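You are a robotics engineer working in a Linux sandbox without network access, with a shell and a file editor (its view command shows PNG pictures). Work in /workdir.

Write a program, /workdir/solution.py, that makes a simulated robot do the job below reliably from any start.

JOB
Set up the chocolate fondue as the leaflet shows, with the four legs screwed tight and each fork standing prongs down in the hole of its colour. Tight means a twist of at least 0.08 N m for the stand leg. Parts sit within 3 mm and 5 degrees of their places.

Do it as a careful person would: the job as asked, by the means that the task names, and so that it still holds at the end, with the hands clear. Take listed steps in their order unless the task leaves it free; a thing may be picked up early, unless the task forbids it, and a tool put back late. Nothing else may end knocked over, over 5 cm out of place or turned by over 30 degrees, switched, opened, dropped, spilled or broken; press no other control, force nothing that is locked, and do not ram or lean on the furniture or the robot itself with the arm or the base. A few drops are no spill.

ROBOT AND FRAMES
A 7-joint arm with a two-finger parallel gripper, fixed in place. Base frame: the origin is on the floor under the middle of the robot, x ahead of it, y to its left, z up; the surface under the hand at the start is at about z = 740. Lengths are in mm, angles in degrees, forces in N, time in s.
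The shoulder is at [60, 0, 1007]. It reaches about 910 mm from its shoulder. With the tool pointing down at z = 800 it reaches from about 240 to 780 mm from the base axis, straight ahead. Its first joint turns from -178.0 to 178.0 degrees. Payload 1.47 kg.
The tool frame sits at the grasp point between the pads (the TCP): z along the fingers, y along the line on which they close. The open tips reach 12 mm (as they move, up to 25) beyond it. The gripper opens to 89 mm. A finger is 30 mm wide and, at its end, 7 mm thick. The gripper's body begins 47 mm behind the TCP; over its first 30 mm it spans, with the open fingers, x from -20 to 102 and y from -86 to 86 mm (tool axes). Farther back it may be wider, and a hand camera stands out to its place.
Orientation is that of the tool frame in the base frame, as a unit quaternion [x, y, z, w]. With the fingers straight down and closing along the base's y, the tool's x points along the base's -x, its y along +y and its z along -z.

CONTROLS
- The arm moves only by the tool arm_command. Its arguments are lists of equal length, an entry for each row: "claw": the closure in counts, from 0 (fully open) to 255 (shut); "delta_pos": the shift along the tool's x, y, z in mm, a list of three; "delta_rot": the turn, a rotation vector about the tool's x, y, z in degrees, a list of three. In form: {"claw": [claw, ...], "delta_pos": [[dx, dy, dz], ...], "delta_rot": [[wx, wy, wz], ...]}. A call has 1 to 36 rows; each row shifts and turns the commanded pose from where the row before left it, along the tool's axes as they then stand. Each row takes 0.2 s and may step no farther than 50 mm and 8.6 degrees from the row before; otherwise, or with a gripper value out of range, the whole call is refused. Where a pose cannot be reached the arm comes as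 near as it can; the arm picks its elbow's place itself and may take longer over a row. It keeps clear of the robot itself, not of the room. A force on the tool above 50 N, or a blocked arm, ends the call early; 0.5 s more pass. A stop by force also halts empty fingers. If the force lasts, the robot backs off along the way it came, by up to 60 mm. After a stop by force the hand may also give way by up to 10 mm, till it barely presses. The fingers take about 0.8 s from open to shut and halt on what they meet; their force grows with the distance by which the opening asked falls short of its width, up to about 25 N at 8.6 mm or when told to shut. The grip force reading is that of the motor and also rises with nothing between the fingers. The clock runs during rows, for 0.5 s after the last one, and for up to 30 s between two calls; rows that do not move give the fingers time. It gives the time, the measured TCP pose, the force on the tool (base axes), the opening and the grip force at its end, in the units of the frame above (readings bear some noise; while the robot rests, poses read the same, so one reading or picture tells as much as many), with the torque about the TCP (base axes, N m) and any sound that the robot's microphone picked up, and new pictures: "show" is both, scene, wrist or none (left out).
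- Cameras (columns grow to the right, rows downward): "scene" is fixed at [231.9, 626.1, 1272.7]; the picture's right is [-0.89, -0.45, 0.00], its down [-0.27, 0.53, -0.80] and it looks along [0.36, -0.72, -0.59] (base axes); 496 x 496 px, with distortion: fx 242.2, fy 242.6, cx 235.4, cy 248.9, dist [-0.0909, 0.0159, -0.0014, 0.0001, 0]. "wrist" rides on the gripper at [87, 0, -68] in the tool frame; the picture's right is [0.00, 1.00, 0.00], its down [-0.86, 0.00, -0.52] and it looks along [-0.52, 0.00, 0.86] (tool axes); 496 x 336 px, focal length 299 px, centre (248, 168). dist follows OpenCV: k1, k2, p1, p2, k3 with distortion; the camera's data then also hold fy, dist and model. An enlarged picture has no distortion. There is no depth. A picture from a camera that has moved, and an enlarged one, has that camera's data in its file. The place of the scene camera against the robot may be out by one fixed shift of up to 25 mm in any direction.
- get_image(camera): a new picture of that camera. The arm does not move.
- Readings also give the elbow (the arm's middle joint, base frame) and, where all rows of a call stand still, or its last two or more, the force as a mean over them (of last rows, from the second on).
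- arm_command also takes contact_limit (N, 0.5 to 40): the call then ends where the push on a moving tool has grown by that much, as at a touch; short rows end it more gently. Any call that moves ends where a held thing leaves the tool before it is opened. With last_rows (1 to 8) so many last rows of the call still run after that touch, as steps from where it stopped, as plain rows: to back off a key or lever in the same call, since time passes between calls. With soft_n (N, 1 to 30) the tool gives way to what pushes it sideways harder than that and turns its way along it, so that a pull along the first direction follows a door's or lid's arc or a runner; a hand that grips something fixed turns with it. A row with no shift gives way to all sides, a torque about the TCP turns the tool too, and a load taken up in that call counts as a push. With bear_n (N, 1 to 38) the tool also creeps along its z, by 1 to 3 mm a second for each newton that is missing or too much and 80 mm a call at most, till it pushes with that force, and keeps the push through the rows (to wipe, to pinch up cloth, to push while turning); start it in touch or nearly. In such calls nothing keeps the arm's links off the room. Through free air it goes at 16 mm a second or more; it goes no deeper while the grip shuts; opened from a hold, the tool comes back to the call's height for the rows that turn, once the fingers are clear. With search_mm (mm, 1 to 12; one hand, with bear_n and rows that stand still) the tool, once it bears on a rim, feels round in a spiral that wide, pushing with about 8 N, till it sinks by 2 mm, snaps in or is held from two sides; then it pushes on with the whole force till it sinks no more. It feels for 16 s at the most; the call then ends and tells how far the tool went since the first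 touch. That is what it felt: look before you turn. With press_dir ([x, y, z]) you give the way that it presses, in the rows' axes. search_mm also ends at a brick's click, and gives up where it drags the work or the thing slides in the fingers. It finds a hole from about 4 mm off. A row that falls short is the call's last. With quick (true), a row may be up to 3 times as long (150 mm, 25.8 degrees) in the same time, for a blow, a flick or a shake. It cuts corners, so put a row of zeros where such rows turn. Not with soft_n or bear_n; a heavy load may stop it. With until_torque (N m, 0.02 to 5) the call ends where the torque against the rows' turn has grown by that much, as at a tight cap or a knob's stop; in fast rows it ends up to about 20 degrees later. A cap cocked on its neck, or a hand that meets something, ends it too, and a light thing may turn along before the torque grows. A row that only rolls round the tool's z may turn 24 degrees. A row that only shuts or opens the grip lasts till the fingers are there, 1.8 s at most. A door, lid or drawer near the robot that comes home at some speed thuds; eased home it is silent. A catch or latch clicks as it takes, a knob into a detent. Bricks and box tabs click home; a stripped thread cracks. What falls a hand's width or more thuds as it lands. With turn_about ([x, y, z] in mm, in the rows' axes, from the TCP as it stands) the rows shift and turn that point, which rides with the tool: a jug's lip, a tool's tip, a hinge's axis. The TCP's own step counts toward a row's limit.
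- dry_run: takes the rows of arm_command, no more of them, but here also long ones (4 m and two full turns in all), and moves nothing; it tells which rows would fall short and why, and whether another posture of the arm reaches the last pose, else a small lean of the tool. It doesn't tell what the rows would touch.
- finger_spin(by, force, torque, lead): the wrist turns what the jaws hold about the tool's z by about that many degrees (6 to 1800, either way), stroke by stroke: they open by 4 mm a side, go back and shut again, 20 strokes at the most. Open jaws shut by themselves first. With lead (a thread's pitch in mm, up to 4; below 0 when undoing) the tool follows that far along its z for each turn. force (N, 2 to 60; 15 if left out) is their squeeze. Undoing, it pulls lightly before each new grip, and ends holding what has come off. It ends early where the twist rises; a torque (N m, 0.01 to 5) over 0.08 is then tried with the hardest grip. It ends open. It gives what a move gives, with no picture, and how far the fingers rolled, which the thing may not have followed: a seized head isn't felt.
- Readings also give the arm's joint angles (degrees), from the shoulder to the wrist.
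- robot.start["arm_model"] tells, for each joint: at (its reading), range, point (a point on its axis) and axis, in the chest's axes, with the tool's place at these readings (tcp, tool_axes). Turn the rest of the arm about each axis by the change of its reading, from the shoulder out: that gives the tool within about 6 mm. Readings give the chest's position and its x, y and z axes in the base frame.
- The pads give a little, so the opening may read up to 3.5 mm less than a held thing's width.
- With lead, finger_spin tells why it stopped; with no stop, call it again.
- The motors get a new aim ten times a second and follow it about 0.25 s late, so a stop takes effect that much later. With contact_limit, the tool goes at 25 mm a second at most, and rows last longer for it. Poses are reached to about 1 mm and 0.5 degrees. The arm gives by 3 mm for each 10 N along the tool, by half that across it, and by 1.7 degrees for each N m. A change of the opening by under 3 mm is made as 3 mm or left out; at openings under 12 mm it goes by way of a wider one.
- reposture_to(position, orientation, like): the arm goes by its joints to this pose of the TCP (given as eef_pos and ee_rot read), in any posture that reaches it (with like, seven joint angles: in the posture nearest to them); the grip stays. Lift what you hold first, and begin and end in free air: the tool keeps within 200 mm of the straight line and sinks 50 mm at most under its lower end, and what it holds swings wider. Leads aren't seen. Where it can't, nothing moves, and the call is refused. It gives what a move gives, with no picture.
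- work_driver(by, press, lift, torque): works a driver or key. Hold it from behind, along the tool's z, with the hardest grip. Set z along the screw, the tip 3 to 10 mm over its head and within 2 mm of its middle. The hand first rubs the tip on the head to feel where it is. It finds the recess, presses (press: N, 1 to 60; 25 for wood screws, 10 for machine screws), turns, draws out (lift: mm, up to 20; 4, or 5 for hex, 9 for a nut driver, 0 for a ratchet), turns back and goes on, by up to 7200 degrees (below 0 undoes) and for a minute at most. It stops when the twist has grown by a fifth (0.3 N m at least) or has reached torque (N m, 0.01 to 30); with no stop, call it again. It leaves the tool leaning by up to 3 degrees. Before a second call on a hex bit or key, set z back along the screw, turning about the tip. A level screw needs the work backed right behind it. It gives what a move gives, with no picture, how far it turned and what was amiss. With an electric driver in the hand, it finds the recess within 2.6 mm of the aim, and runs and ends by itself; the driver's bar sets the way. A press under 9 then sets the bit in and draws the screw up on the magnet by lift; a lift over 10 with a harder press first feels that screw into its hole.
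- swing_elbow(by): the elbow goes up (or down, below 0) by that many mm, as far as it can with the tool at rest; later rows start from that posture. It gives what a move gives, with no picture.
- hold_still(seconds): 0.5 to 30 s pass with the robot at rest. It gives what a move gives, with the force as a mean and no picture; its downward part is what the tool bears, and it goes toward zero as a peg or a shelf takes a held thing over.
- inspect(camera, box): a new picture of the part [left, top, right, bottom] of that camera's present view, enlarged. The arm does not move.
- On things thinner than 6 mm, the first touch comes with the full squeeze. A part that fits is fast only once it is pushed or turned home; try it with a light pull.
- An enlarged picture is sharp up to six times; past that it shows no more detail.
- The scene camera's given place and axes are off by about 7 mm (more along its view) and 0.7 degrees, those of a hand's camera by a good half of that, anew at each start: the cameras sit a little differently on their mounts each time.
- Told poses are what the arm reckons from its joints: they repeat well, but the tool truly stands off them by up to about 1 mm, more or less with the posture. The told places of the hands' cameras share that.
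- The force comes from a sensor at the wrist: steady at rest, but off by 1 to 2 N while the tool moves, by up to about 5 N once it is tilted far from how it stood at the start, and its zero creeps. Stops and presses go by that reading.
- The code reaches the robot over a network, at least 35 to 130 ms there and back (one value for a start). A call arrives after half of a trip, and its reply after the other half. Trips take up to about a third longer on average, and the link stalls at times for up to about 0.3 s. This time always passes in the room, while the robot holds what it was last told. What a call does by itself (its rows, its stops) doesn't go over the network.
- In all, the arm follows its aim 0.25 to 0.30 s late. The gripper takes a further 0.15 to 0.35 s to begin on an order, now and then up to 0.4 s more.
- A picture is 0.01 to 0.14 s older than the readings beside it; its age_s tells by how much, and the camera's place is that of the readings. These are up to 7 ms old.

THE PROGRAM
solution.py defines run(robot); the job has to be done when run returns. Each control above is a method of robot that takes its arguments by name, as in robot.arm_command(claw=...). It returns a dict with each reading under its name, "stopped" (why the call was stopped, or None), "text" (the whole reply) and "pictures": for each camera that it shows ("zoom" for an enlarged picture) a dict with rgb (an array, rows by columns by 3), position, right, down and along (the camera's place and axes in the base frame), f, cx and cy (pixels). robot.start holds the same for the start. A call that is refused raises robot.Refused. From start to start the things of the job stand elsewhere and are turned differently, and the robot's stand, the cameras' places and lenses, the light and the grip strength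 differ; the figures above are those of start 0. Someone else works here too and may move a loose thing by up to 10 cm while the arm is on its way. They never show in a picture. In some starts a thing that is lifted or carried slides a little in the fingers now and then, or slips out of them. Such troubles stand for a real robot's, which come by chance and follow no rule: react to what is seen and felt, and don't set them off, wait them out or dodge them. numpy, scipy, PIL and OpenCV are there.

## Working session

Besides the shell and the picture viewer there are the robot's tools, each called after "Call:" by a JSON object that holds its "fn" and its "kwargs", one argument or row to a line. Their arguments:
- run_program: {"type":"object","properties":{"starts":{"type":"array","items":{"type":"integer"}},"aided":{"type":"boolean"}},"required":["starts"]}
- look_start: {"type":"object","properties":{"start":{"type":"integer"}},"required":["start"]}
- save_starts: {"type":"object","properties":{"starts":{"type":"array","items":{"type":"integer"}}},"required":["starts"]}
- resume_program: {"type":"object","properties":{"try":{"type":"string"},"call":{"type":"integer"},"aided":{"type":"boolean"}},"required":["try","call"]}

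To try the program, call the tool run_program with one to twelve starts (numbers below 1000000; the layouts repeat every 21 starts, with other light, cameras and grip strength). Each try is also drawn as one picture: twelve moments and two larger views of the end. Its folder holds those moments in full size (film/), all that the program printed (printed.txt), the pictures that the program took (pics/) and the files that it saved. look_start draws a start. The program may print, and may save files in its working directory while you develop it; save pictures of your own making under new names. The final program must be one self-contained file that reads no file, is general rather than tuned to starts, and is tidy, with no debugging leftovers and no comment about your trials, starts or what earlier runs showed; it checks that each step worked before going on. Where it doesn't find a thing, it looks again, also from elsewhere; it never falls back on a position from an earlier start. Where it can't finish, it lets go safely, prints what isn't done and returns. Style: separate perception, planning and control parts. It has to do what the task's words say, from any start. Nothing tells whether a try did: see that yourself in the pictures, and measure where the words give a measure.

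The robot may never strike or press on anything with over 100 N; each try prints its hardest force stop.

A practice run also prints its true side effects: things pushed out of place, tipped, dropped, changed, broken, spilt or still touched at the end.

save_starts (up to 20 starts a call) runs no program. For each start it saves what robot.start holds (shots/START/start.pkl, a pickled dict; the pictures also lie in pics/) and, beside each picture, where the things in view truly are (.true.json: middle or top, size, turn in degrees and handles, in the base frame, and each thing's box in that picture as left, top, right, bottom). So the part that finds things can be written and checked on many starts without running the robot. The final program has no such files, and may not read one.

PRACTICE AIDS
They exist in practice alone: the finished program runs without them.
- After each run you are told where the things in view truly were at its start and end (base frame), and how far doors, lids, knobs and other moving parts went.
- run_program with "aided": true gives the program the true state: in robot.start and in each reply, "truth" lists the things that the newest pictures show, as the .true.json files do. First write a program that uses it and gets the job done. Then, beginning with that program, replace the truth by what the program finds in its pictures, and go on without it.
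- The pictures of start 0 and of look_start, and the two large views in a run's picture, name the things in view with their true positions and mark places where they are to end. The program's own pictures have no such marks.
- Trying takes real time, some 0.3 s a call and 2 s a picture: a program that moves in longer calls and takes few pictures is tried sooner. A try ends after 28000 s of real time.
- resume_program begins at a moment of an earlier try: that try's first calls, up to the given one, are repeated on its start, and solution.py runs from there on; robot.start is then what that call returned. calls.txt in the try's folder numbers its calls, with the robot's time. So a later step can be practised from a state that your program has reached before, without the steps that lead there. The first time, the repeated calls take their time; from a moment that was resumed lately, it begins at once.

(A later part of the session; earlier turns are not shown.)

```bash
cd /workdir && cat src/50_hands.py src/60_job.py src/27_strays.py
```

```text
# ======================================================================================
# Control: taking parts and putting them down
# ======================================================================================


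class Hands:
    """Takes a part, carries it and puts it down."""

    TOUCH = 4.0         # the force, in N, that counts as a touch
    TIGHT = 0.16        # the twist, in N m, to which a leg is screwed
    LEAST_TURN = 900.0  # a leg that gets tight before it has turned so far is not on its thread

    def __init__(self, arm, pilot, eyes):
        self.arm, self.pilot, self.eyes = arm, pilot, eyes
        self.part, self.grasp, self.origin = None, None, None

    @property
    def scene(self):
        return self.eyes.scene

    @property
    def held_at(self):
        return self.arm.tool @ inverse(self.grasp.hold)

    def note_hold(self, at):
        self.part.at, self.grasp = at, replace(self.grasp, hold=inverse(at) @ self.arm.tool)

    def approach(self, part, plan):
        """Goes to where the plan's grasp begins and measures the part; whether the plan still fits."""
        planned = part.at
        self.arm.grip(plan.grasp.opening)
        self.pilot.go(backed(plan.grasp.entry(part.at), APPROACH), self.scene.obstacles(), plan.posture)
        if not self.eyes.locate(part, 6):
            raise Missing(part)
        return np.linalg.norm(apply(part.at, part.kind.box) - apply(planned, part.kind.box), axis=1).max() < 5

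    def take(self, part, grasp):
        """Closes the fingers on a part that has been approached, and measures how they hold it."""
        arm, tool = self.arm, grasp.entry(part.at)
        self.scene.failed_grasps.append(tool)
        arm.align(backed(tool, 40))
        if arm.feel(tool, 3, self.TOUCH + 1):
            raise Trouble(f"the fingers met something on their way to the {part.kind.name}")
        arm.align(tool)
        arm.grip(0)
        self.part, self.grasp, self.origin = part, grasp, part.at
        self.check_grip()
        self.scene.failed_grasps.pop()
        view = self.eyes.close_up(part.kind, self.held_at, 12)
        gripped = shift(z=part.at[2, 3] - self.held_at[2, 3]) @ self.held_at if grasp.skew[1, 2] else part.at
        self.note_hold(as_gripped(view, part.kind, gripped))

    def holds(self):
        return self.part is not None and -4.5 < self.arm.opening - self.grasp.width < 3

    def check_grip(self):
        if not self.holds():
            raise Trouble(f"the {self.part.kind.name} is not in the grip")

    def gauge(self):
        """Looks whether the held part has slid in the fingers."""
        view = self.eyes.close_up(self.part.kind, self.held_at, 18)
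        self.check_grip()
        self.note_hold(in_hand(view, self.part.kind, self.held_at))

    def bring(self, targets, rise, planned=None):
        """Carries the held part to `rise` above the planned target or else the best other, and returns that one."""
        arm, planner = self.arm, Planner(self.scene, self.part)

        def choices():
            if planned is not None:
                yield planned
            options = sorted(planner.placings(self.grasp, arm.tool, targets, rise), key=lambda option: option[0])
            yield from (target for _, target in options[:20])

        for lifted in (False, True):
            if lifted:
                self.pilot.rise(planner.points, load_boxes(self.part.kind, self.grasp.hold))
            for target in choices():
                carried = planner.carry(self.grasp, arm.tool, arm.joints, target, rise)
                if carried:
                    low = planner.carry_low(self.grasp, arm.tool, arm.joints, target, rise, carried[1] + 20)
                    arm.follow(low or carried[0])
                    self.check_grip()
                    return target
        raise Trouble(f"the {self.part.kind.name} can't be put down as it is held")

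    def lower(self, target, free):
        """Lowers the held part, which is free down to this far above the target, till it bears; returns its height."""
        arm, tool = self.arm, target @ self.grasp.hold
        arm.align(shift(z=max(arm.tool[2, 3] - tool[2, 3], free)) @ tool)
        if not arm.feel(shift(z=free) @ tool, 2.0, self.TOUCH):
            arm.align(shift(z=free) @ tool)
            arm.feel(shift(z=-9) @ tool, 1.0 if free < 30 else 2.0, self.TOUCH)
        self.check_grip()
        return self.held_at[2, 3] - target[2, 3]

    def open(self):
        self.arm.grip(self.grasp.width + RELEASE)
        self.part = self.grasp = None

    def let_go(self):
        self.open()
        self.arm.line(backed(self.arm.tool, APPROACH))

    def put_down(self, planned=None):
        """Puts the held part on the table: as planned, or else within easy reach or where it was."""
        part = self.part
        target = self.bring(easy_places(self.scene, part) + [self.origin], TABLE_RISE, planned)
        self.gauge()
        self.lower(target, 5)
        if distance(target, self.origin) < 1 and angle_between(target[:3, 2], self.origin[:3, 2]) < 1:
            part.at = self.origin
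        else:
            part.at, part.floor, part.askew = at_rest(part.kind, self.held_at), TABLE, False
        self.let_go()

    def set_down(self):
        """Lowers the held part straight down till it bears on something."""
        self.arm.feel(shift(z=TABLE - self.arm.tool[2, 3]) @ self.arm.tool, 3, self.TOUCH)

    def insert(self, seat, planned):
        """Lowers the held part into its seat, and returns the pose that it is to have there."""
        scene, arm = self.scene, self.arm
        target = self.bring(seat.targets(scene), seat.rise, planned)
        turned = inverse(seat.place(scene)) @ target
        for along, yaw in seat.probes:
            self.gauge()
            if seat.kind is not FORK and not self.eyes.follow_board(self.part):
                raise Trouble("the board is not where it was")
            offset = along * unit(np.cross(arm.tool[:3, 1], Z))
            target = seat.place(scene) @ turned
            height = self.lower(shift(*offset) @ target @ turn(Z, yaw), seat.rise - 10)
            if height > seat.play - 0.5:
                arm.settle_in(5, 4)
                self.check_grip()
                height = self.held_at[2, 3] - target[2, 3]
            if -7 < height < seat.play:
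                return shift(z=-seat.drop) @ target
            arm.line(shift(z=seat.rise - height) @ arm.tool)
        raise Trouble(f"the {seat.name} does not go in")

    def screw_down(self, place):
        """Screws the held leg, which stands on its stud, down till it is tight. A leg that binds is taken off again."""
        arm, rolled = self.arm, 0
        for angle in (360, 1800, 1800, 1800):
            arm.align(shift(*(place - arm.tool)[:2, 3]) @ frame(-Z, arm.tool[:3, 0], arm.tool[:3, 3]) if rolled else arm.tool)
            rolled += arm.spin(angle, self.TIGHT)
            if arm.stopped and "nothing" in arm.stopped:
                raise Trouble("the leg left the fingers")
            if arm.stopped and rolled > self.LEAST_TURN:
                return
            if arm.stopped:
                break
        arm.spin(-1800, 2 * self.TIGHT)
        arm.grip(0)
        self.note_hold(shift(*(arm.tool - place)[:2, 3], THREAD_LENGTH) @ place)
        raise Trouble("the leg does not screw down")


# ======================================================================================
# The job
# ======================================================================================


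class Job:
    """Fills the seats in the leaflet's order, and recovers from what goes wrong."""

    ATTEMPTS = 8
    NEEDS = {TEA_LIGHT: [HOLDER], RING: [LEG, TEA_LIGHT], POT: [RING], LID: [POT]}

    def __init__(self, robot):
        self.arm = Arm(robot)
        self.pilot = Pilot(self.arm)
        self.eyes = Eyes(robot, self.arm, self.pilot)
        self.hands = Hands(self.arm, self.pilot, self.eyes)
        self.left = {seat.name: "not begun" for seat in SEATS}

    @property
    def scene(self):
        return self.eyes.scene

    def run(self):
        self.eyes.start()
        for kind, seats in itertools.groupby(SEATS, key=lambda seat: seat.kind):
            needed = [other.name for other in SEATS if other.kind in self.NEEDS.get(kind, [])]
            for seat in 2 * list(seats):
                if seat.name in self.left and not any(name in self.left for name in needed):
                    self.fill(seat)

    def fill(self, seat):
        for _ in range(self.ATTEMPTS):
            try:
                self.install(self.choose(seat), seat)
                del self.left[seat.name]
                return
            except Trouble as trouble:
                self.left[seat.name] = str(trouble)
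                self.recover(trouble)

    def choose(self, seat):
        """The loose part that is to go into this seat."""
        scene = self.scene
        for searched in (False, True):
            if searched:
                self.eyes.search(seat.kind, colour=None if seat.hole is None else scene.hole_colours[seat.hole])
            parts = scene.loose(seat.kind)
            if seat.kind is FORK:
                parts = [fork for fork in [fork_for(seat.hole, parts, scene.hole_colours)] if fork]
            if parts:
                return min(parts, key=lambda part: (part.floor == TABLE and not part.askew, not upright(part.at),
                                                    np.linalg.norm(part.middle - SHOULDER)))
        for pot in scene.loose(POT):
            if not pot.moves:
                self.put_aside(pot)
        raise Trouble(f"no {seat.kind.name} was found")

    def install(self, part, seat):
        """Moves the part, by way of the table if need be, into its seat."""
        self.eyes.review(part)
        if part.kind is FORK and sits(FORK, part.at, seat.place(self.scene)):
            part.placed = True
            return None
        for _ in range(8):
            if part.kind is RING and not (part.keyed or part.askew):
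                self.eyes.find_sockets(part)
            plan, ends = plan_move(self.scene, part, seat)
            if plan is None:
                self.put_aside(nearest_blocker(self.scene, part))
            elif self.hands.approach(part, plan):
                self.hands.take(part, plan.grasp)
                if ends:
                    return self.seat(part, seat, plan.target)
                self.put_down(part, plan.target)
        raise Trouble(f"the {part.kind.name} can't be taken so that it goes in")

    def put_aside(self, part):
        """Moves a part that is in the way of another."""
        plan = part and plan_aside(self.scene, part)
        if not plan:
            raise Trouble("there is no room to take it")
        if self.hands.approach(part, plan):
            self.hands.take(part, plan.grasp)
            self.put_down(part, plan.target)

    def put_down(self, part, target=None):
        self.hands.put_down(target)
        part.moves += part.kind is not LEG or not upright(part.at)
        if not self.eyes.confirm(part):
            raise Missing(part)

    def seat(self, part, seat, target):
        """Puts the held part into its seat, lets go and checks that it sits there."""
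        place = self.hands.insert(seat, target)
        if part.kind is LEG:
            self.hands.screw_down(place)
        part.at, part.placed = place, True
        self.hands.let_go()
        if not self.eyes.check_seat(part, place) and part.kind is not LEG:
            part.placed, part.askew = False, not part.kind.is_rod
            raise Trouble(f"the {seat.name} does not sit right")

    def recover(self, trouble):
        """Frees the hand, and looks for a part that went missing."""
        hands, scene = self.hands, self.scene
        lost = trouble.part if isinstance(trouble, Missing) else hands.part
        if hands.holds():
            with suppress(Trouble):
                return self.put_down(lost)
        if lost is not None:
            near = hands.held_at[:3, 3] if hands.part else lost.middle
            scene.parts.remove(lost)
            with suppress(Trouble):
                self.clear_hand()
                self.eyes.search(lost.kind, near, lost.colour)

    def clear_hand(self):
        """Sets down what is still held, and goes up into free air."""
        if self.hands.holds():
            self.hands.set_down()
        if self.hands.part:
            self.hands.open()
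        self.pilot.rise(self.eyes.obstacles())


def run(robot):
    job = Job(robot)
    try:
        job.run()
    except (Trouble, robot.Refused) as trouble:
        print(f"Gave up: {trouble}")
    with suppress(Trouble, robot.Refused):
        job.clear_hand()
    for name, reason in job.left.items():
        print(f"Not done: the {name} ({reason})")


# ======================================================================================
# Perception: parts that have fallen and may lie any way
# ======================================================================================

FLOORS = TABLE + np.array([0, SEAT_FLOOR, BOARD_TOP])
POT_GRIP = Outline().sides((8, 58), (9.0, 11.5), 16, POT_HANDLE).end(64, 7, True, at=POT_HANDLE)


@dataclass
class Fall:
    """How to scan for a fallen part."""

    cue: Outline            # edges that look the same however it is spun about its axis
    pivot: float            # where on its axis they are
    patches: list
    tilts: tuple

    def poses(self, height, tilt):
        """The ways in which the part may lie at this tilt, with its pivot at this height."""
        yaws = np.arange(0, 360, 360.0 if not tilt else 5.0 if min(self.tilts) else 18.0)
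        return shift(z=height) @ turn(Z, yaws) @ turn(Y, tilt) @ shift(z=-self.pivot)


def core(height):
    return Z * height + 7 * np.vstack([np.eye(3), -np.eye(3)])


TILTS = (0, 20, 32, 44, 56, 70, 88)
FALLS = {LEG: Fall(LEG.outline, 40, LEG.patches, (90,)),
         FORK: Fall(HANDLE_CUE, 135, HANDLE_PATCH, (90,)),
         HOLDER: Fall(HOLDER.outline, 14, [(core(8), is_yellowish)], TILTS[:4]),
         TEA_LIGHT: Fall(TEA_LIGHT.outline, 16, [(core(16), is_plain)], TILTS[:5]),
         RING: Fall(RING.outline, 13, RING.patches, TILTS[:5]),
         POT: Fall(POT_MOUTH, 61, POT.patches[:1], TILTS[:6]),
         LID: Fall(LID.outline, 8, LID.patches, TILTS[:5]),
         DISH: Fall(DISH.outline, 28, DISH.patches[:1], TILTS)}


def has_tint(colour):
    return lambda rgb: is_dyed(rgb) & (np.linalg.norm(tint(rgb) - tint(colour), axis=-1) < 0.6)


def lie_alike(kind, a, b):
    """Whether a part's axis lies about the same at both poses."""
    return np.linalg.norm(apply(a, kind.box * Z) - apply(b, kind.box * Z), axis=1).max() < 8


def in_depth(views, kind, start):
    """The pose that looks like start in the first view, and fits the others as well."""
    fall = FALLS[kind]
    pivot = apply(start, fall.pivot * Z)
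    sight = unit(pivot - views[0].eye)
    hinge = unit(np.cross(sight, start[:3, 2] + 0.001 * X))
    if kind.is_rod:
        rise, swing = grid(np.arange(4, 150, 3.0) + TABLE - pivot[2], span(45, 5))
    else:
        rise, swing = grid(span(24, 3), span(120, 6))
    poses = pose(position=np.outer(rise / sight[2], sight) + pivot) @ turn(hinge, swing) @ shift(*-pivot) @ start
    poses = poses[kind.is_rod | (angle_between(poses[:, :3, 2], Z) < max(fall.tilts) + 12)]
    at = best_of(views, fall.cue, poses, 1.5 if kind.is_rod else 2.0)
    along, yaw = grid(span(24, 2), (0, 180))
    poses = at @ shift(z=fall.pivot + along) @ turn(X, yaw) @ shift(z=-fall.pivot)
    return poses[np.argmax(merit(views, kind, poses, 1.5))] if kind.is_rod else at


def meeting_point(eyes, points, weights):
    """Where the lines of sight from these eyes to these points come nearest to each other."""
    sights = unit(points - eyes)
    across = weights[:, None, None] * (np.eye(3) - sights[:, :, None] * sights[:, None]) + 0.002 * np.eye(3)
    return np.linalg.solve(across.sum(0), (across @ points[..., None]).sum(0))[:, 0]


def handle_match(view, poses):
    """How well a view shows the handle of a pot at these poses."""
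    spots, test = POT.patches[-1]
    return score([view], POT_GRIP, poses, 1.0, least=1) * test(sample(view.rgb, view.project(apply(poses, spots)))).mean(-1)


def fit_freely(views, kind, at, paces, tilts=(0, -1, 1, -2, 2)):
    """The likeness and the pose of a part that lies near this pose, shifted and tilted in any way.

    It is placed in each view by itself, since the arm stands a little off its told poses.
    """
    pivot, eyes = FALLS[kind].pivot, np.array([view.eye for view in views])
    outline = POT_MOUTH if kind is POT else kind.outline_at(at)
    back = shift(z=-pivot)
    lever = np.linalg.norm(outline.edges(back, 1e5 * X)[0], axis=1).max()
    rotation, spots = pose(at[:3, :3]), np.tile(apply(at, pivot * Z), (len(views), 1))
    for pace in paces:
        rolls, pitches = np.degrees(2 * pace / lever) * np.array(grid(tilts, tilts))
        offsets = np.column_stack(grid(span(2, 1), span(2, 1))) * pace
        for _ in range(3):
            turned = rotation @ turn(X, rolls) @ turn(Y, pitches)
            places = [spot + offsets @ view.camera[:3, :2].T for view, spot in zip(views, spots)]
            matches = np.array([score([view], outline, pose(position=place) @ turned[:, None] @ back, 0.4 + 0.8 * pace)
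                                for view, place in zip(views, places)])
            best = np.argmax(matches.max(2).sum(0))
            rotation, spots = turned[best], np.array([p[m.argmax()] for p, m in zip(places, matches[:, best])])
            if not best:
                break
        middle = meeting_point(eyes, spots, np.maximum(matches[:, best].max(1), 0) ** 2)
        sights = unit(spots - eyes)
        spots = eyes + sights * dot(middle - eyes, sights)[:, None]
    poses = shift(*spots.T) @ rotation @ back
    if kind is POT:
        spins = turn(Z, np.arange(0, 360, 1.5))
        poses = poses @ spins[np.argmax(sum(handle_match(view, at @ spins) for view, at in zip(views, poses)))]
    sure = [merit([view], kind, at, 0.5 + paces[-1]) for view, at in zip(views, poses)]
    return float(np.mean(sure / (1 + np.sum((spots - middle) ** 2, 1) / 25))), shift(*middle - spots[0]) @ poses[0]


def fallen_parts(views, kind, scene, heights, colour=None):
    """(likeness, pose) for the ways in which a fallen part that the first view shows may lie, the surest first."""
    fall, starts, kept = FALLS[kind], [], []
    patches = fall.patches if colour is None else [(fall.patches[0][0], has_tint(colour))]
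    for height, tilt in itertools.product(TABLE + np.array((25,) if kind.is_rod else heights), fall.tilts):
        starts += scan(views[0], fall.cue, patches, fall.poses(height, tilt), height, 0.1, depth=99)[:30 if kind.is_rod else 3]
    if kind.is_rod:
        starts = [(merit(views[:1], kind, at, 1.5), at) for at in (first_guess(views[:1], kind, t) for _, t in starts)]
    found = [in_depth(views, kind, start) for _, start in surest(starts)[:10 if kind.is_rod else 40]]
    for _, at in surest((merit(views, kind, at, 1.5), at) for at in found if scene.could_rest(kind, at, 9)):
        if not any(lie_alike(kind, at, other) for other in kept):
            kept.append(at)
    return surest(fit_freely(views, kind, at, (1.5, 0.7)) for at in kept[:8])


def identified(views, kind, start, scene):
    """The likeness of a part near start in close views from different sides, and that part as it lies."""
    paces = (1, 0.5, 0.25)
    starts = [start] if kind.is_rod and upright(start) else [start, in_depth(views, kind, start)]
    sure, at = surest(fit_freely(views, kind, t, paces) for t in starts)[0]
    pivot = apply(at, FALLS[kind].pivot * Z)
    part = Part(kind, at, colour_of(views[0], kind, at), scene.floor_under(pivot), askew=not kind.is_rod)
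    for floor in FLOORS if upright(at) and kind is not FORK else ():
        if abs(floor + FALLS[kind].pivot - pivot[2]) < 9:
            better, level = fit_freely(views, kind, frame(Z, at[:3, 0], np.r_[pivot[:2], floor]), paces, tilts=(0,))
            if better > 0.92 * sure and abs(level[2, 3] - floor) < 3:
                sure, part = max(sure, better), Part(kind, shift(z=floor - level[2, 3]) @ level, part.colour, floor,
                                                     askew=floor > TABLE and kind is RING)
    return sure * scene.could_rest(kind, part.at, 7), part


def leads(views, kind, scene, colour, aimed):
    """Poses at which a missing part may lie, the likeliest first.

    Aimed views all look at one place, the first from straight above; others look down side by side.
    """
    def fitting(finds):
        return [(sure, at) for sure, at in surest(finds) if sure > 0.15
                and (colour is None or has_tint(colour)(colour_of(showing(views, kind.outline_at(at), at, 0.3)[0], kind, at)))]

    usual = fitting((sure, part.at) for sure, part in find_parts(views[:1] if aimed else views, kind, scene, FLOORS[::2]))
    yield from (at for sure, at in usual[:2] if sure > 0.4)
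    others = [on_seat(views, FORK, scene.board @ shift(x, y, FORK_FOOT))[::-1] for x, y in HOLES if kind is FORK]
    for view in views[:1] if aimed else views:
        nearest = sorted(views, key=lambda other: np.linalg.norm(other.eye - view.eye))[:4 if aimed else 3]
        others += fallen_parts(nearest, kind, scene, (15, 45, 80, 120, 155) if aimed else (15, 45), colour)
    yield from (at for _, at in fitting(usual + others))
```

```bash
cd /workdir && cat src/35_plan.py src/40_arm.py
```

```text
# ======================================================================================
# Planning: clearance and routes
# ======================================================================================

DOWN = turn(X, 180)     # the tool pointing down, its camera toward +x
CLEARANCE = 12.0        # kept by a travelling hand and its load
ROW_LENGTH, ROW_ANGLE = 30.0, 7.0       # how far it travels and turns in one row
LIFT_OFF = 18.0         # how far it goes straight up at least
LOOSE_TOP = 80.0        # the height of the tallest loose part
ALOFT = 1100.0          # a height at which the arm may change its posture freely
NO_LOAD = np.zeros((0, 2, 3))
ROBOT_BASE = revolve([(80, 0), (80, 350), (0, 350)], shift(*SHOULDER[:2], TABLE), 25)


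def hand_boxes(opening):
    """The fingers as they are, and the rest of the hand with some room round it."""
    return np.concatenate([finger_boxes(opening), BODY_BOXES + [[-3], [3]]])


def load_boxes(kind, hold):
    """A held part as a few boxes in the tool frame."""
    points = apply(inverse(hold), kind.surface)
    pieces = np.array_split(points[np.argsort(points[:, np.argmax(np.ptp(points, axis=0))])], 5)
    return np.array([[piece.min(0) - 1, piece.max(0) + 1] for piece in pieces])


def gap(points, tool, boxes, most=20.0):
    """How near boxes that ride with the tool come to these points; most if they are farther off."""
    def beyond(local, low, high):
        return np.maximum(low[:, None] - local, local - high[:, None])

    back, least = inverse(tool), most
    local = back[:3, :3] @ points.T + back[:3, 3:]
    local = local.compress(beyond(local, boxes[:, 0].min(0), boxes[:, 1].max(0)).max(0) < most, 1)
    for low, high in boxes if local.size else ():
        outside = beyond(local, low, high)
        outside = outside.compress(outside.max(0) < least, 1)
        if outside.size:
            least = min(least, (np.linalg.norm(np.maximum(outside, 0), axis=0) + np.minimum(outside.max(0), 0)).min())
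    return least


def lowest(tool, boxes):
    """The height of the boxes' lowest corner above the table."""
    return apply(tool, corners(boxes).reshape(-1, 3))[:, 2].min() - TABLE


def arm_is_clear(points, joints):
    """Whether the forearm and the wrist keep away from the table and from these points."""
    tool, origins, _ = chain(joints)
    spine = [origins[3], origins[4], apply(tool, -HAND[2] * Z), apply(tool, -190 * Z)]
    balls = np.vstack([np.linspace(a, b, count) for a, b, count in zip(spine, spine[1:], (6, 3, 3))]
                      + [apply(tool, [-260 * Z])])
    near = points[points[:, 2] > balls[:, 2].min() - 70]
    return balls[:, 2].min() > TABLE + 70 and not np.any(np.linalg.norm(near[:, None] - balls, axis=-1) < 68)


def backed(tool, length):
    return tool @ shift(z=-length)


class Sweep:
    """A way from one pose to another on an arc round the robot, on which the tool turns one way or the other."""

    def __init__(self, start, goal, way):
        quaternion = Rotation.from_matrix((goal @ inverse(start))[:3, :3]).as_quat()
        twist = wrap(2 * np.degrees(np.arctan2(quaternion[2], quaternion[3])))
        self.start, self.swing = start, rotation_vector(turn(Z, -twist) @ goal @ inverse(start))
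        self.a, self.b = start[:3, 3] - SHOULDER, goal[:3, 3] - SHOULDER
        self.arc = wrap(heading(self.b) - heading(self.a))
        self.yaw = sorted((twist - 360, twist, twist + 360), key=lambda angle: abs(angle - self.arc))[way]
        self.angle = np.hypot(self.yaw, np.linalg.norm(self.swing))

    def positions(self, shares):
        a, b = self.a, self.b
        radius = np.interp(shares, [0, 1], [np.hypot(*a[:2]), np.hypot(*b[:2])])
        return SHOULDER + radius[:, None] * direction(heading(a) + shares * self.arc) + np.outer(a[2] + shares * (b[2] - a[2]), Z)

    def rotations(self, shares):
        return (turn(Z, shares * self.yaw) @ turn(unit(self.swing), shares * np.linalg.norm(self.swing)) @ self.start)[:, :3, :3]

    def rows(self):
        length = np.linalg.norm(self.b - self.a) * (1 + abs(self.arc) / 800)
        shares = np.linspace(0, 1, int(max(length / ROW_LENGTH, self.angle / ROW_ANGLE)) + 2)[1:]
        return list(pose(self.rotations(shares), self.positions(shares)))


def find_route(start, joints, goal, points, hand, load=NO_LOAD):
    """The lowest clear way (up, across, down) and the posture at its end; None if there is none.

    A load is carried low. An empty hand passes over whatever may stand loose on the table.
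    """
    boxes, solid = np.concatenate([hand, load]), np.vstack([points, ROBOT_BASE])
    floor = CLEARANCE if len(load) else LOOSE_TOP + CLEARANCE

    def is_free(tool):
        return lowest(tool, boxes) > floor and gap(solid, tool, boxes, CLEARANCE) >= CLEARANCE

    def way_up(tool, height):
        """Straight up, or slanting toward the robot where that is blocked or out of reach."""
        rise = max(height - tool[2, 3], 0)
        off = shift(z=min(rise, LIFT_OFF)) @ tool
        for slope in (0, 0.3, 0.7, 1.2):
            high = shift(*max(rise - LIFT_OFF, 0) * (Z - slope * direction(bearing_of(tool[:3, 3])))) @ off
            way = steps(off, high, 20, 7)
            if (is_free(high) and np.any(postures(high)[:, 3] > STRAIGHT_ELBOW + 14)
                    and all(gap(points, t, boxes if slope else hand, 2) > 0.5 for t in way)):
                return ([off] + way if rise else []) + [high]
        return None

    for height in min(start[2, 3], goal[2, 3]) + np.array([0, 20, 40, 70, 100, 140, 190, 250, 320]):
        up, down = way_up(start, height), way_up(goal, height)
        for across in (Sweep(up[-1], down[-1], way).rows() for way in (0, 1) if up and down):
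            if all(map(is_free, across)):
                route = up + across + down[::-1] + [goal]
                path = track(joints, route)
                if path and all(arm_is_clear(points[::7], q) for q in path[::-3]):
                    return route, path[-1]
    return None


class Terrain:
    """Maps of the table: how high a travelling thing has to stay, and how much open table there is round each spot."""

    CELL, CORNER, SHAPE = 5.0, np.array([-400.0, -1000.0]), (300, 400)

    def __init__(self, scene, points):
        points = np.vstack([points, ROBOT_BASE])
        top = np.full(self.SHAPE, TABLE, np.float32)
        np.maximum.at(top, self.cells(points), points[:, 2])
        self.height = cv2.dilate(top, cv2.getStructuringElement(cv2.MORPH_ELLIPSE, (7, 7))) + CLEARANCE
        spots = np.column_stack(grid(*map(np.arange, self.SHAPE), [0])) * self.CELL + np.r_[self.CORNER, TABLE]
        in_reach = np.abs(np.linalg.norm((spots - SHOULDER)[:, :2], axis=1) - 520) < 260
        is_open = (scene.is_open(spots, 0) & in_reach).reshape(self.SHAPE) & (top == TABLE)
        self.room = self.CELL * cv2.distanceTransform(is_open.astype(np.uint8), cv2.DIST_L2, 3)

    def cells(self, points):
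        index = np.clip(((points[..., :2] - self.CORNER) / self.CELL + 0.5).astype(int), 0, np.subtract(self.SHAPE, 1))
        return index[..., 0], index[..., 1]


def low_routes(terrain, start, goal, hand, load):
    """Ways from start to goal that hug the table; first those on which a fall of the load would do least harm.

    hand and load are points in the tool frame.
    """
    def durations(positions, turned):
        return np.maximum(np.linalg.norm(np.diff(positions, axis=0), axis=1) / ROW_LENGTH, np.diff(turned) * sweep.angle / ROW_ANGLE)

    shares, found = np.linspace(0, 1, 48), []
    for way in (0, 1):
        sweep, options = Sweep(start, goal, way), []
        for first, last in ((0, 1), (0, 0.6), (0.4, 1)):
            turned = np.clip((shares - first) / (last - first), 0, 1)
            body = np.vstack([load, hand]) @ np.swapaxes(sweep.rotations(turned), 1, 2)
            for bulge in np.column_stack(grid(span(180, 60), span(180, 60), [0])):
                path = sweep.positions(shares) * [1, 1, 0] + np.outer(4 * shares * (1 - shares), bulge)
                cells = terrain.cells(body + path[:, None])
                needed = np.maximum((terrain.height[cells] - body[..., 2]).max(1), np.where(shares == 1, goal[2, 3], 0))
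                needed[0] = max(needed[0], start[2, 3] + LIFT_OFF)
                times = np.r_[0, np.cumsum(durations(path, turned))]
                path[:, 2] = np.max(needed - ROW_LENGTH * np.maximum(np.abs(times[:, None] - times) - 0.5, 0), axis=1)
                fall = path[:, 2] + body[:, :len(load), 2].mean(1) - TABLE
                crowding = np.clip(1 - terrain.room[cells][:, :len(load)] / (15 + 0.3 * fall[:, None]), 0, 1).mean(1)
                harm = 1 + fall / 50 + 4 * np.minimum(2 * crowding, 1)
                risk = harm[1:] @ durations(path, turned) + (harm[[0, -1]] @ (path[[0, -1], 2] - [start[2, 3], goal[2, 3]])) / 20
                options.append((risk, sweep, path, turned, np.r_[0, np.cumsum(durations(path, turned))]))
        found += sorted(options, key=lambda option: option[0])[:12]
    for _, sweep, path, turned, times in sorted(found, key=lambda option: option[0]):
        ticks = np.linspace(0, times[-1], int(times[-1]) + 2)
        yield list(pose(sweep.rotations(np.interp(ticks, times, turned)), np.column_stack([np.interp(ticks, times, p) for p in path.T])))


def find_escape(start, joints, points, boxes):
    """A way in small steps to the free air over the table, and the posture there; None if there is none."""
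    solid = np.vstack([points, ROBOT_BASE])

    def remaining(tool):
        return max(ALOFT - tool[2, 3], 0) + max(abs(np.hypot(*(tool[:3, 3] - SHOULDER)[:2]) - 470) - 70, 0)

    def room_at(tool):
        return min(lowest(tool, boxes), gap(solid, tool, boxes, 2 * CLEARANCE))

    def moves(tool):
        inward = -direction(bearing_of(tool[:3, 3]))
        for way in (Z, inward, Z + inward, Z - inward, -tool[:3, 2], np.cross(Z, inward), np.cross(inward, Z)):
            yield shift(*20 * unit(way)) @ tool
        if angle_between(tool[:3, 2], -Z) > 7:
            yield tool @ turn(unit(np.cross(Z, -tool[2, :3])), 7)

    queue, seen, order = [(0, 0, [start], joints, room_at(start))], set(), itertools.count(1)
    while queue and len(seen) < 4000:
        _, _, way, joints, room = heapq.heappop(queue)
        if remaining(way[-1]) == 0:
            return way, joints
        for tool in moves(way[-1]):
            key = (*np.round(tool[:3, 3] / 10), *np.round(tool[:3, 2] * 10))
            more = room_at(tool)
            path = key not in seen and more >= min(room - 0.2, CLEARANCE) and track(joints, [tool])
            if path and arm_is_clear(points[::7], path[0]):
                seen.add(key)
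                rank = remaining(tool) + 0.5 * strain(path[0]) + 2 * len(way) - more
                heapq.heappush(queue, (rank, next(order), way + [tool], path[0], more))
    return None


def looking_at(point, range_, bearing, slant, roll=0.0):
    """The tool's pose for a camera that looks at point, toward the bearing and this far off plumb."""
    camera = turn(Z, bearing) @ turn(Y, -slant) @ turn(Z, roll) @ frame(-Z, -Y)
    return pose(position=point) @ camera @ shift(z=-range_) @ inverse(CAMERA_IN_TOOL)


def bearing_of(point):
    return heading(point - SHOULDER)


def overhead(point, range_, points, yaw=None, least_slant=0):
    """An easy pose, well clear of the points, from which the camera looks down at a point.

    The picture's top is toward yaw, or else away from the robot.
    """
    bearing = bearing_of(point)
    options = []
    for slant, farther in itertools.product((0, 8, -8, 16, -16, 24, -24, 32, -32, 42), (0, 50, 100)):
        tool = looking_at(point, range_ + farther, bearing, slant, 0 if yaw is None else wrap(yaw - bearing))
        joints = easiest_posture(tool)
        if joints is not None and abs(slant) >= least_slant and gap(points, tool, hand_boxes(FULL_OPENING), 25) >= 25:
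            options.append((strain(joints) + 2 * abs(slant) + max(0, 25 - joints[5]) + farther, slant, tool))
    if not options:
        raise Trouble("a view is out of reach")
    return min(options, key=lambda option: option[:2])[2]


def all_round(point, range_, points):
    """Up to four easy poses from which the camera looks at a point from different sides, the first from above."""
    def sight(tool):
        return tool[:3, :3] @ CAMERA_IN_TOOL[:3, 2]

    chosen = [overhead(point, range_, points)]
    for slant, offset in itertools.product((22, 36, 50), (90, -90, 0, 180, 45, -45)):
        tool = looking_at(point, range_, bearing_of(point) + offset, slant, -offset)
        if len(chosen) < 4 and all(angle_between(sight(tool), sight(other)) > 18 for other in chosen):
            joints = easiest_posture(tool)
            if joints is not None and strain(joints) < 110 and gap(points, tool, hand_boxes(FULL_OPENING), 25) >= 25:
                chosen.append(tool)
    return chosen


# ======================================================================================
# Control: the arm and the gripper
# ======================================================================================


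def claw_for(opening):
    return int(round(255 * (1 - min(opening / FULL_OPENING, 1))))


class Arm:
    """The robot, moved by poses of its tool."""

    def __init__(self, robot):
        self.robot, self.claw = robot, 0
        self.note(robot.start)

    def note(self, reply):
        self.tool = pose(Rotation.from_quat(reply["ee_rot"]).as_matrix(), reply["eef_pos"])
        self.joints, self.force = np.array(reply["joint angles"]), np.array(reply["wrist_force"])
        self.opening, self.stopped, self.steady = reply["gripper_width"], reply.get("stopped"), False
        return reply

    def rows(self, poses, **options):
        """Sends the tool through these poses, one to a row; False if it was stopped on the way."""
        for first in range(0, len(poses), 36):
            part = poses[first:first + 36]
            part = steps(self.tool, part[0], 45, 8) + part[1:] if len(part) < 30 else part
            moves = [inverse(a) @ b for a, b in zip([self.tool] + part, part)]
            self.note(self.robot.arm_command(
                claw=[self.claw] * len(part), delta_pos=[m[:3, 3].tolist() for m in moves],
                delta_rot=[rotation_vector(m).tolist() for m in moves], **options))
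            if self.stopped:
                return False
        return True

    def follow(self, poses):
        if not self.rows(poses):
            raise Trouble(f"the arm was stopped: {self.stopped}")

    def line(self, goal):
        self.follow(steps(self.tool, goal, 12, 6))

    def align(self, goal):
        """Goes to a pose nearby, and takes out what the arm falls short by."""
        for _ in range(4):
            if is_near(self.tool, goal, 0.45, 0.3):
                return
            self.follow(steps(self.tool, goal, 12, 6) + [goal])
        if np.linalg.norm(self.tool[:3, 3] - goal[:3, 3]) > 3:
            raise Trouble("the arm does not reach its aim")

    def feel(self, goal, pace, force):
        """Goes toward a pose by `pace` mm a row till it meets this force; whether it did."""
        return not self.rows(steps(self.tool, goal, pace, 2), contact_limit=force)

    def grip(self, opening):
        """Drives the fingers to this opening; 0 grips as hard as they can."""
        if claw_for(opening) != self.claw:
            self.claw = claw_for(opening)
            self.rows([self.tool])

    def rest(self):
        if not self.steady:
            self.note(self.robot.hold_still(seconds=0.5))
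            self.steady = True

    def settle_in(self, force, width):
        """Bears straight down with this force, and feels round this far for a way in."""
        self.rows([self.tool] * 3, bear_n=force, search_mm=width, press_dir=(-self.tool[2, :3]).tolist())

    def spin(self, angle, torque):
        """Screws what is between the fingers down or, below 0, up; returns how far they rolled."""
        reply = self.note(self.robot.finger_spin(by=angle, lead=float(np.sign(angle)) * THREAD_PITCH, torque=torque))
        self.claw = claw_for(self.opening)
        return abs(reply["fingers rolled"])

    def reposture(self, target, like):
        try:
            self.note(self.robot.reposture_to(position=target[:3, 3].tolist(), like=like.tolist(),
                                              orientation=Rotation.from_matrix(target[:3, :3]).as_quat().tolist()))
        except self.robot.Refused:
            return False
        if self.stopped:
            raise Trouble(f"the arm was stopped: {self.stopped}")
        return True


class Pilot:
    """Takes the empty hand from place to place without touching anything."""

    HOME = shift(430, 0, ALOFT) @ DOWN

    def __init__(self, arm):
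        self.arm = arm

    def go(self, goal, points, posture=None):
        """Goes to the goal, to end in about this posture or else in an easy one."""
        arm, hand = self.arm, hand_boxes(self.arm.opening)
        wanted = easiest_posture(goal) if posture is None else posture
        if wanted is None:
            raise Trouble("a pose is out of reach")
        route = find_route(arm.tool, arm.joints, goal, points, hand)
        if route is None or (strain(route[1]) > strain(wanted) + 25 if posture is None
                             else np.abs(route[1] - wanted).max() > 20):
            back = find_escape(goal, wanted, points, hand)
            if back:
                self.rise(points)
                self.take_posture(back[0][-1], back[1])
                route = find_route(arm.tool, arm.joints, goal, points, hand)
                if route is None or np.abs(route[1] - wanted).max() > 20:
                    route = back[0][::-1], wanted
        if route is None or track(arm.joints, route[0]) is None:
            raise Trouble("there is no clear way")
        arm.follow(route[0])

    def rise(self, points, load=NO_LOAD):
        """Goes up into free air."""
        arm = self.arm
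        way = find_escape(arm.tool, arm.joints, points, np.concatenate([hand_boxes(arm.opening), load]))
        arm.follow(way[0] if way else steps(arm.tool, shift(z=max(ALOFT - arm.tool[2, 3], 0)) @ arm.tool, 15, 6))

    def take_posture(self, tool, joints):
        if not self.arm.reposture(tool, joints):
            self.arm.reposture(self.HOME, easiest_posture(self.HOME))
            if not self.arm.reposture(tool, joints):
                raise Trouble("the arm can't change its posture")
```

```bash
cd /workdir && cat src/37_grasp.py src/38_seats.py
```

```text
# ======================================================================================
# Planning: grasps and transfers
# ======================================================================================

APPROACH = 70.0         # how far from a part the hand stops to look at it
ANY_SPIN = np.arange(0, 360, 15.0)
LEANS = (0, 8, -8, 16, -16, 25, -25, 35, -35)


@dataclass(eq=False)
class Grasp:
    hold: np.ndarray        # the tool's pose in the part's frame
    width: float            # of the part between the pads
    opening: float          # with which the fingers come
    cost: float
    skew: np.ndarray = field(default_factory=pose)      # how the closing fingers turn the part

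    def entry(self, at):
        return at @ self.skew @ self.hold


def grasps_from_above(width, room, tip_height, bite, radius=0.0, leans=LEANS, cost=0.0):
    """Grasps on an upright part, across its middle or, with a radius, on its wall.

    The pads cover `bite` of it, and their lowest corner stays at tip_height.
    """
    for yaw, lean, flip in itertools.product(ANY_SPIN, leans, (0, 180) if radius else (0,)):
        sine, cosine = abs(np.sin(np.radians(lean))), np.cos(np.radians(lean))
        centre = turn(Z, yaw) @ shift(0, radius, tip_height + bite) @ turn(Z, flip) @ turn(Y, lean) @ DOWN
        beyond = (bite - 15 * sine) / cosine
        if beyond > 3:
            yield Grasp(backed(centre, tip_depth(width) - beyond), width, width + room, cost + 1.5 * abs(lean))


def grasps_on_rod(part, width, ways, best_height, cost=0.0):
    """Grasps on a rod that lies, where it is this wide.

    Each way gives the height on the rod, how the tool leans along it, how it is rolled about it
    and how skew it comes to it.
    """
    axis = np.outer(span(40, 0.5), Z)
    wider = part.kind.surface[np.abs(part.kind.surface[:, 1]) > width / 2 + 0.5]

    def on_pads(tips, points):
        local = apply(inverse(tips), points)
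        return points[(np.abs(local[:, 0]) < 15) & (local[:, 2] < 0)]

    for (height, lean, roll, skew), flip in itertools.product(ways, (0, 180)):
        below = min(apply(part.at, height * Z)[2] - part.floor - 1.6, 11)
        opening = width + 12 + 0.6 * abs(skew)
        turned = pose(about(2, roll) @ about(1, 90 + lean) @ about(2, flip))
        corner = 15 * abs(turned[0, 0]) + (opening / 2 + 7) * abs(turned[0, 1])
        tips = turned @ shift(z=(below - corner) / turned[0, 2])
        cover = tips[0, 3] / np.cos(np.radians(roll)) + 15 * abs(np.sin(np.radians(lean)))
        if cover > 2.5:
            tips = shift(z=height - on_pads(tips, axis)[:, 2].mean()) @ tips
            if not len(on_pads(tips, wider)):
                more = abs(roll) + 3 * abs(skew) + 10 * max(6 - cover, 0) + 0.5 * abs(height - best_height)
                yield Grasp(backed(tips, tip_depth(width)), width, opening, cost + more,
                            shift(z=height) @ turn(X, skew) @ shift(z=-height))


def odd_grasps(part):
    """Many more grasps on a leg or a fork that lies where the usual ones can't be made."""
    width, heights = (16, (20, 66)) if part.kind is LEG else (12, (112, 158))
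    ways = np.random.default_rng(0).uniform([heights[0], -60, -18, -45], [heights[1], 60, 18, 45], (12000, 4))
    return [*grasps_on_rod(part, width, ways, np.mean(heights))] if part.kind.is_rod and not upright(part.at) else []


def grasps_for(part):
    kind, ways = part.kind, itertools.product
    leans = LEANS + (45, -45, 55, -55) * (not upright(part.at))
    if kind is FORK and upright(part.at):
        return [*grasps_from_above(12, 12, 140, 26)]
    if kind is FORK:
        return [*grasps_on_rod(part, 12, ways([125], span(48, 6), span(30, 7.5), [0]), 125)]
    if kind is LEG and not upright(part.at):
        return [*grasps_on_rod(part, 16, ways([55, 63, 34], span(50, 10), span(12, 6), [0]), 55),
                *grasps_on_rod(part, 16, ways([50, 62, 38], span(50, 10), span(8, 8), (-35, -20, 20, 35)), 50),
                *grasps_on_rod(part, 22.4, ways([5], span(56, 8), span(8, 8), [0]), 5, cost=90)]
    if kind is LEG:
        return [*grasps_from_above(16, 14, 47, 22, leans=(0, 15, -15, 30, -30, 45, -45))]
    if kind is HOLDER:
        return [*grasps_from_above(47, 14, 8, 7.6)]
    if kind is TEA_LIGHT:
        return [*grasps_from_above(38.4, 14, 11.5, 6.5)]
    if kind is RING:
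        return [*grasps_from_above(27, 14, 3, 10.5, 54.5)]
    if kind is POT:
        return [*grasps_from_above(8, 16, 34, 28, 49.5, leans)]
    if kind is LID:
        return [*grasps_from_above(26, 16, 25, 16, leans=leans)]
    return [*grasps_from_above(55.4, 14, 15, 17, leans=leans), *grasps_from_above(8, 14, 15, 17, 23.7, leans, 15)]


def spun(at, spins=ANY_SPIN):
    """The poses that a part has when it is turned about its own axis."""
    return list(at @ turn(Z, np.asarray(spins, float)))


def free_spots(scene, part, count=3):
    """Roomy places on the table within easy reach, for putting a part down."""
    points = scene.obstacles(without=part)[::5, :2]
    radius, bearing = grid(np.arange(340, 640, 20.0), bearing_of(scene.board[:3, 3]) + span(66, 3))
    spots = radius[:, None] * direction(bearing) + SHOULDER * [1, 1, 0]
    room = cKDTree(points).query(spots[:, :2])[0]
    cost = 0.25 * np.abs(radius - 480) + 0.05 * np.linalg.norm(spots[:, :2] - part.middle[:2], axis=1) - np.minimum(room, 100)
    chosen = []
    for spot in spots[np.argsort(cost)]:
        on_mat = apply(inverse(scene.board), spot)[1] > MAT_END + 60
        if on_mat and scene.is_open(spot, 45) and all(np.linalg.norm(spot - other) > 70 for other in chosen):
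            chosen.append(spot)
            if len(chosen) == count:
                break
    return chosen


def resting_places(scene, part, rest, headings=(0,)):
    """Poses in which the part rests on the table in this way, turned by these angles from the robot's bearing."""
    points = cKDTree(scene.obstacles(without=part))
    centred = shift(*-apply(rest, part.kind.middle)[:2]) @ rest
    places = [shift(*spot) @ turn(Z, bearing_of(spot) + angle) @ centred
              for spot in free_spots(scene, part, 5) for angle in headings]
    rooms = [points.query(apply(at, part.kind.surface[::7]), distance_upper_bound=40)[0].min() for at in places]
    ends = [apply(at, np.outer(part.kind.box[:, 2], Z)) for at in places]
    return [at for at, room, both in zip(places, rooms, ends) if room > 15 and scene.is_open(both, 25).all()]


@dataclass
class Transfer:
    grasp: Grasp
    posture: np.ndarray     # of the arm as it comes to the part
    target: np.ndarray      # the part's pose at the end
    cost: float


class Planner:
    """Chooses how to take one part and how to put it down."""

    def __init__(self, scene, part):
        self.scene, self.part, self.points = scene, part, scene.obstacles(without=part)
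        self.tree, self.stances, self.failed = cKDTree(self.points), {}, scene.failed_grasps

    def stance(self, tool, opening, rise):
        """The cost and posture of a tool that comes down by rise and leaves along its axis."""
        key = (*np.round(tool[:3].ravel(), 2), opening, rise)
        if key not in self.stances:
            self.stances[key] = self.rate(tool, opening, rise)
        return self.stances[key]

    def rate(self, tool, opening, rise):
        boxes = hand_boxes(opening)
        found = postures(tool) if lowest(tool, boxes) > 0.8 else []
        if not len(found):
            return np.inf, None
        near = self.points[self.tree.query_ball_point(backed(tool, 90)[:3, 3], 220)]
        ways = ([backed(tool, length) for length in np.linspace(0, APPROACH, 4)]
                + [shift(z=height) @ tool for height in np.arange(rise, 0, -25)])
        room = 10.0
        for way in ways:
            room = gap(near, way, boxes, room)
            if room < 1.2 or lowest(way, boxes) < 0.8:
                return np.inf, None
        for joints in found[np.argsort(strain(found))][:60:6]:
            if arm_is_clear(self.points[::7], joints):
                wrist = chain(joints)[1][4] - SHOULDER
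                stretch = max(np.linalg.norm(wrist + way[:3, 3] - tool[:3, 3]) for way in ways) - FULL_STRETCH
                return (strain(joints) + 0.6 * (10 - room) ** 2 + 2 * max(25 - lowest(tool, BODY_BOXES), 0)
                        + 2 * max(stretch + 20, 0)), joints
        return np.inf, None

    def picks(self, grasps):
        """(cost, grasp, posture) for the grasps that can be made, the best first."""
        own, found, best = self.part.points, [], np.inf
        for grasp in sorted(grasps, key=lambda g: g.cost):
            if grasp.cost > best + 60:
                break
            tool = grasp.entry(self.part.at)
            cost, joints = self.stance(tool, grasp.opening, 0)
            if joints is not None and gap(own, tool, hand_boxes(grasp.opening), 3) > 2:
                cost += sum(40 for other in self.failed if is_near(tool, other, 15, 20))
                found.append((cost + grasp.cost, grasp, joints))
                best = min(best, found[-1][0])
        return sorted(found, key=lambda pick: pick[0])

    def placings(self, grasp, start, targets, rise):
        """(cost, target) for the targets at which a part that is held so can be put down."""
        for target in targets:
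            tips = lowest(target @ grasp.hold, finger_boxes(grasp.width))
            target = shift(z=np.clip(1 - tips, 0, 8 * (not upright(target)))) @ target
            tool = target @ grasp.hold
            arc = turn(Z, bearing_of(tool[:3, 3]) - bearing_of(start[:3, 3]))
            cost = self.stance(tool, grasp.width + RELEASE, rise)[0]
            if cost < np.inf:
                cost += 0.15 * np.linalg.norm(rotation_vector(inverse(arc @ start) @ tool))
                yield cost + 60 * (self.part.kind is LEG and not upright(target)), target

    def strain_below(self, joints, tool, rise):
        """The worst strain as the arm goes down by rise to this pose and then away; infinite if it can't."""
        path = track(joints, steps(shift(z=rise + 0.1) @ tool, tool, 20, 7) + steps(tool, backed(tool, APPROACH), 20, 7))
        return strain(np.array(path)).max() if path and all(arm_is_clear(self.points[::7], q) for q in path) else np.inf

    def carry(self, grasp, start, joints, target, rise):
        """The route that brings the held part to `rise` above the target, and the worst strain from there on.

        None if there is no route, or if the arm can't go on down and away from its end.
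        """
        tool = target @ grasp.hold
        route = find_route(start, joints, shift(z=rise) @ tool, self.points, hand_boxes(grasp.width),
                           load_boxes(self.part.kind, grasp.hold))
        worst = self.strain_below(route[1], tool, rise) if route else np.inf
        return (route[0], worst) if worst < np.inf else None

    def carry_low(self, grasp, start, joints, target, rise, limit):
        """A route to the same end that hugs the table; None if there is none within this limit of strain."""
        kind, hand, goal = self.part.kind, hand_boxes(grasp.width), shift(z=rise) @ target @ grasp.hold
        hull = np.vstack([box_points(np.eye(4), *box, 22) for box in hand])
        load = apply(inverse(grasp.hold), kind.surface[::len(kind.surface) // 150])
        for across in low_routes(Terrain(self.scene, self.points), start, goal, hull, load):
            up, down = steps(start, across[0], 20, 7), steps(across[-1], goal, 20, 7)
            route = up + across + across[-1:] + down + [goal]
            path = track(joints, route)
            if (path and all(gap(self.points, tool, hand, 2) > 0.5 for tool in up + down)
                    and all(gap(self.points, tool, hand, 7) >= 7 for tool in across)
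                    and all(arm_is_clear(self.points[::7], q) for q in path[::-2])
                    and self.strain_below(path[-1], target @ grasp.hold, rise) < limit):
                return route
        return None

    def transfer(self, grasps, targets, rise, limit=np.inf):
        """The best way to move the part to one of the targets; None if there is none within the limit of cost."""
        options, bound, best = [], limit, None
        for cost, grasp, joints in self.picks(grasps):
            if cost > bound or len(options) > 600:
                break
            for more, target in self.placings(grasp, grasp.entry(self.part.at), targets, rise):
                options.append(Transfer(grasp, joints, target, cost + more))
                bound = min(bound, cost + more + 40)
        for plan in sorted(options, key=lambda option: option.cost)[:40]:
            if plan.cost >= (best.cost if best else limit):
                break
            start = plan.grasp.entry(self.part.at)
            reached = track(plan.posture, steps(start, backed(start, APPROACH), 20, 7))
            carried = reached and self.carry(plan.grasp, start, plan.posture, plan.target, rise)
            if carried:
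                plan = replace(plan, posture=reached[-1], cost=plan.cost + 0.5 * max(carried[1] - 60, 0))
                best = plan if best is None or plan.cost < best.cost else best
        return best


def low_views(scene, part):
    """Poses of the tool from which the camera sees under a part's rim, from different sides, the easiest first."""
    planner, options = Planner(scene, part), []
    for offset, slant, roll in itertools.product(span(120, 20), (62, 55), (180, 0)):
        tool = looking_at(part.middle, 270, bearing_of(part.middle) + offset, slant, roll)
        cost = planner.stance(tool, FULL_OPENING, 0)[0]
        sight = np.linspace(part.middle, apply(tool, CAMERA_IN_TOOL[:3, 3]), 12)[3:]
        if cost < np.inf and lowest(tool, hand_boxes(FULL_OPENING)) > 40:
            options.append((cost + 62 - slant + max(35 - planner.tree.query(sight)[0].min(), 0), offset, tool))
    chosen = []
    for _, offset, tool in sorted(options, key=lambda option: option[0]):
        if all(abs(offset - other) > 30 for other, _ in chosen):
            chosen.append((offset, tool))
    return [tool for _, tool in chosen]


# ======================================================================================
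# Planning: where the parts go
# ======================================================================================


@dataclass
class Seat:
    """The place of one part, in the board's frame."""

    name: str
    kind: Kind
    at: np.ndarray
    depth: float            # how far above the seat the part may first touch something
    drop: float = 0.0       # how far above the seat it is let go
    spins: tuple = tuple(ANY_SPIN)
    on: Kind = None         # a part on which it is to be centred
    hole: int = None
    play: float = 2.5       # how much higher than that it may bear
    probes: tuple = ((0, 0), (0, 0))    # tries: shifted across the pads, and turned

    @property
    def rise(self):
        """How far above the place of letting go the part is brought."""
        return self.depth - self.drop + 14

    def place(self, scene):
        at = scene.board @ self.at
        bases = [part for part in scene.parts if part.kind is self.on and part.placed]
        return shift(*(bases[0].at - at)[:2, 3]) @ at if bases else at

    def targets(self, scene):
        return spun(shift(z=self.drop) @ self.place(scene), self.spins)


def side(y):
    return "left" if y > 0 else "right"


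def corner(x, y):
    return ("back " if x > 0 else "front ") + side(y)


RING_HEIGHT = BOARD_TOP + LEG_SHOULDER
POT_HEIGHT = RING_HEIGHT - 1
SEATS = (
    [Seat(f"{corner(x, y)} leg", LEG, shift(x, y, BOARD_TOP), STUD_TOP - BOARD_TOP, THREAD_LENGTH, play=1.8) for x, y in STUDS]
    + [Seat("tea light holder", HOLDER, shift(z=SEAT_FLOOR), 6.0),
       Seat("tea light", TEA_LIGHT, shift(z=22.7), 9.0, on=HOLDER),
       Seat("ring", RING, shift(z=RING_HEIGHT), 9.5, spins=(0, 90, 180, 270),
            probes=tuple((0, yaw) for yaw in (0, 1.5, -1.5, 3, -3))),
       Seat("pot", POT, shift(z=POT_HEIGHT), 15.0, spins=(180,)),
       Seat("lid", LID, shift(z=POT_HEIGHT + 54.5), 22.0, on=POT)]
    + [Seat(f"{corner(x, y)} dish", DISH, shift(x, y, SEAT_FLOOR), 6.0) for x, y in DISH_SEATS]
    + [Seat(f"{('inner', 'middle', 'outer')[i % 3]} {side(HOLES[i][1])} fork", FORK, shift(*HOLES[i], FORK_FOOT), 60.0, hole=i,
            play=5.0, probes=((0, 0), (-4, 0), (4, 0)))
       for i in (0, 3, 4, 5, 1, 2)])
TABLE_RISE = 15.0


def sits(kind, at, place):
    """Whether a part at this pose is in its place. A fork may lean in its hole."""
    height, lean = (9, 7) if kind is FORK else (3, 3)
    turned = kind is POT and abs(wrap(heading(at[:3, 0]) - heading(place[:3, 0]))) > 3.5
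    return (distance(at, place) < 2.6 and abs(at[2, 3] - place[2, 3]) < height and not turned
            and angle_between(at[:3, 2], Z) < lean)


def at_rest(kind, at):
    """The pose in which a part comes to rest when it is let go on the table at this one."""
    if upright(at):
        return shift(*at[:2, 3]) @ turn(Z, heading(at[:3, 0])) @ STANDING
    return shift(*at[:2, 3]) @ turn(Z, heading(at[:3, 2])) @ kind.rests[kind is FORK].pose


def standing_places(scene, part):
    return [at for place in resting_places(scene, part, STANDING)[:3] for at in spun(place, ANY_SPIN[::2])]


def lying_places(scene, part):
    rest = part.kind.rests[part.kind is FORK].pose
    return [at for place in resting_places(scene, part, rest, (180, 130, 230))[:6] for at in spun(place, (0, 15, -15))]


def easy_places(scene, part):
    """Poses on the table from which the part is easy to take."""
    stands, lies = part.kind is not FORK, part.kind.is_rod
    return (standing_places(scene, part) if stands else []) + (lying_places(scene, part) if lies else [])


def plan_aside(scene, part):
    """A transfer that puts the part down within easy reach; None if there is none."""
    planner, grasps, places = Planner(scene, part), grasps_for(part), easy_places(scene, part)
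    return (planner.transfer(grasps, places, TABLE_RISE, limit=240)
            or planner.transfer(grasps + odd_grasps(part), places, TABLE_RISE))


def plan_move(scene, part, seat):
    """The next transfer that brings the part nearer to its seat, if there is one, and whether it ends there.

    A leg that lies is first stood up, to be taken along its axis. A part that lies askew, or can be
    taken only awkwardly or not so that it goes into its seat, is first put down within easy reach.
    """
    if part.askew:
        return plan_aside(scene, part), False
    planner, grasps = Planner(scene, part), grasps_for(part)
    ends = part.kind is not LEG or upright(part.at)
    if ends:
        onward = ([grasp for grasp in grasps if part.kind is not LEG or grasp.cost == 0], seat.targets(scene), seat.rise)
    else:
        onward = (grasps, standing_places(scene, part), TABLE_RISE)
    plan = planner.transfer(*onward, limit=130 + 100 * part.moves)
    aside = None if plan else plan_aside(scene, part)
    return (aside, False) if aside else (plan or planner.transfer(*onward), ends)


def nearest_blocker(scene, part):
    """The loose part that is most likely to be in the way of this one; None if all are well clear of it."""
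    others = [other for other in scene.parts if not (other is part or other.placed or other.kind is FORK)]
    gaps = [cKDTree(other.points).query(part.points[::5])[0].min() - 0.5 * other.kind.box[1, 2] + 40 * other.moves
            for other in others]
    return others[np.argmin(gaps)] if others and min(gaps) < 90 else None
```

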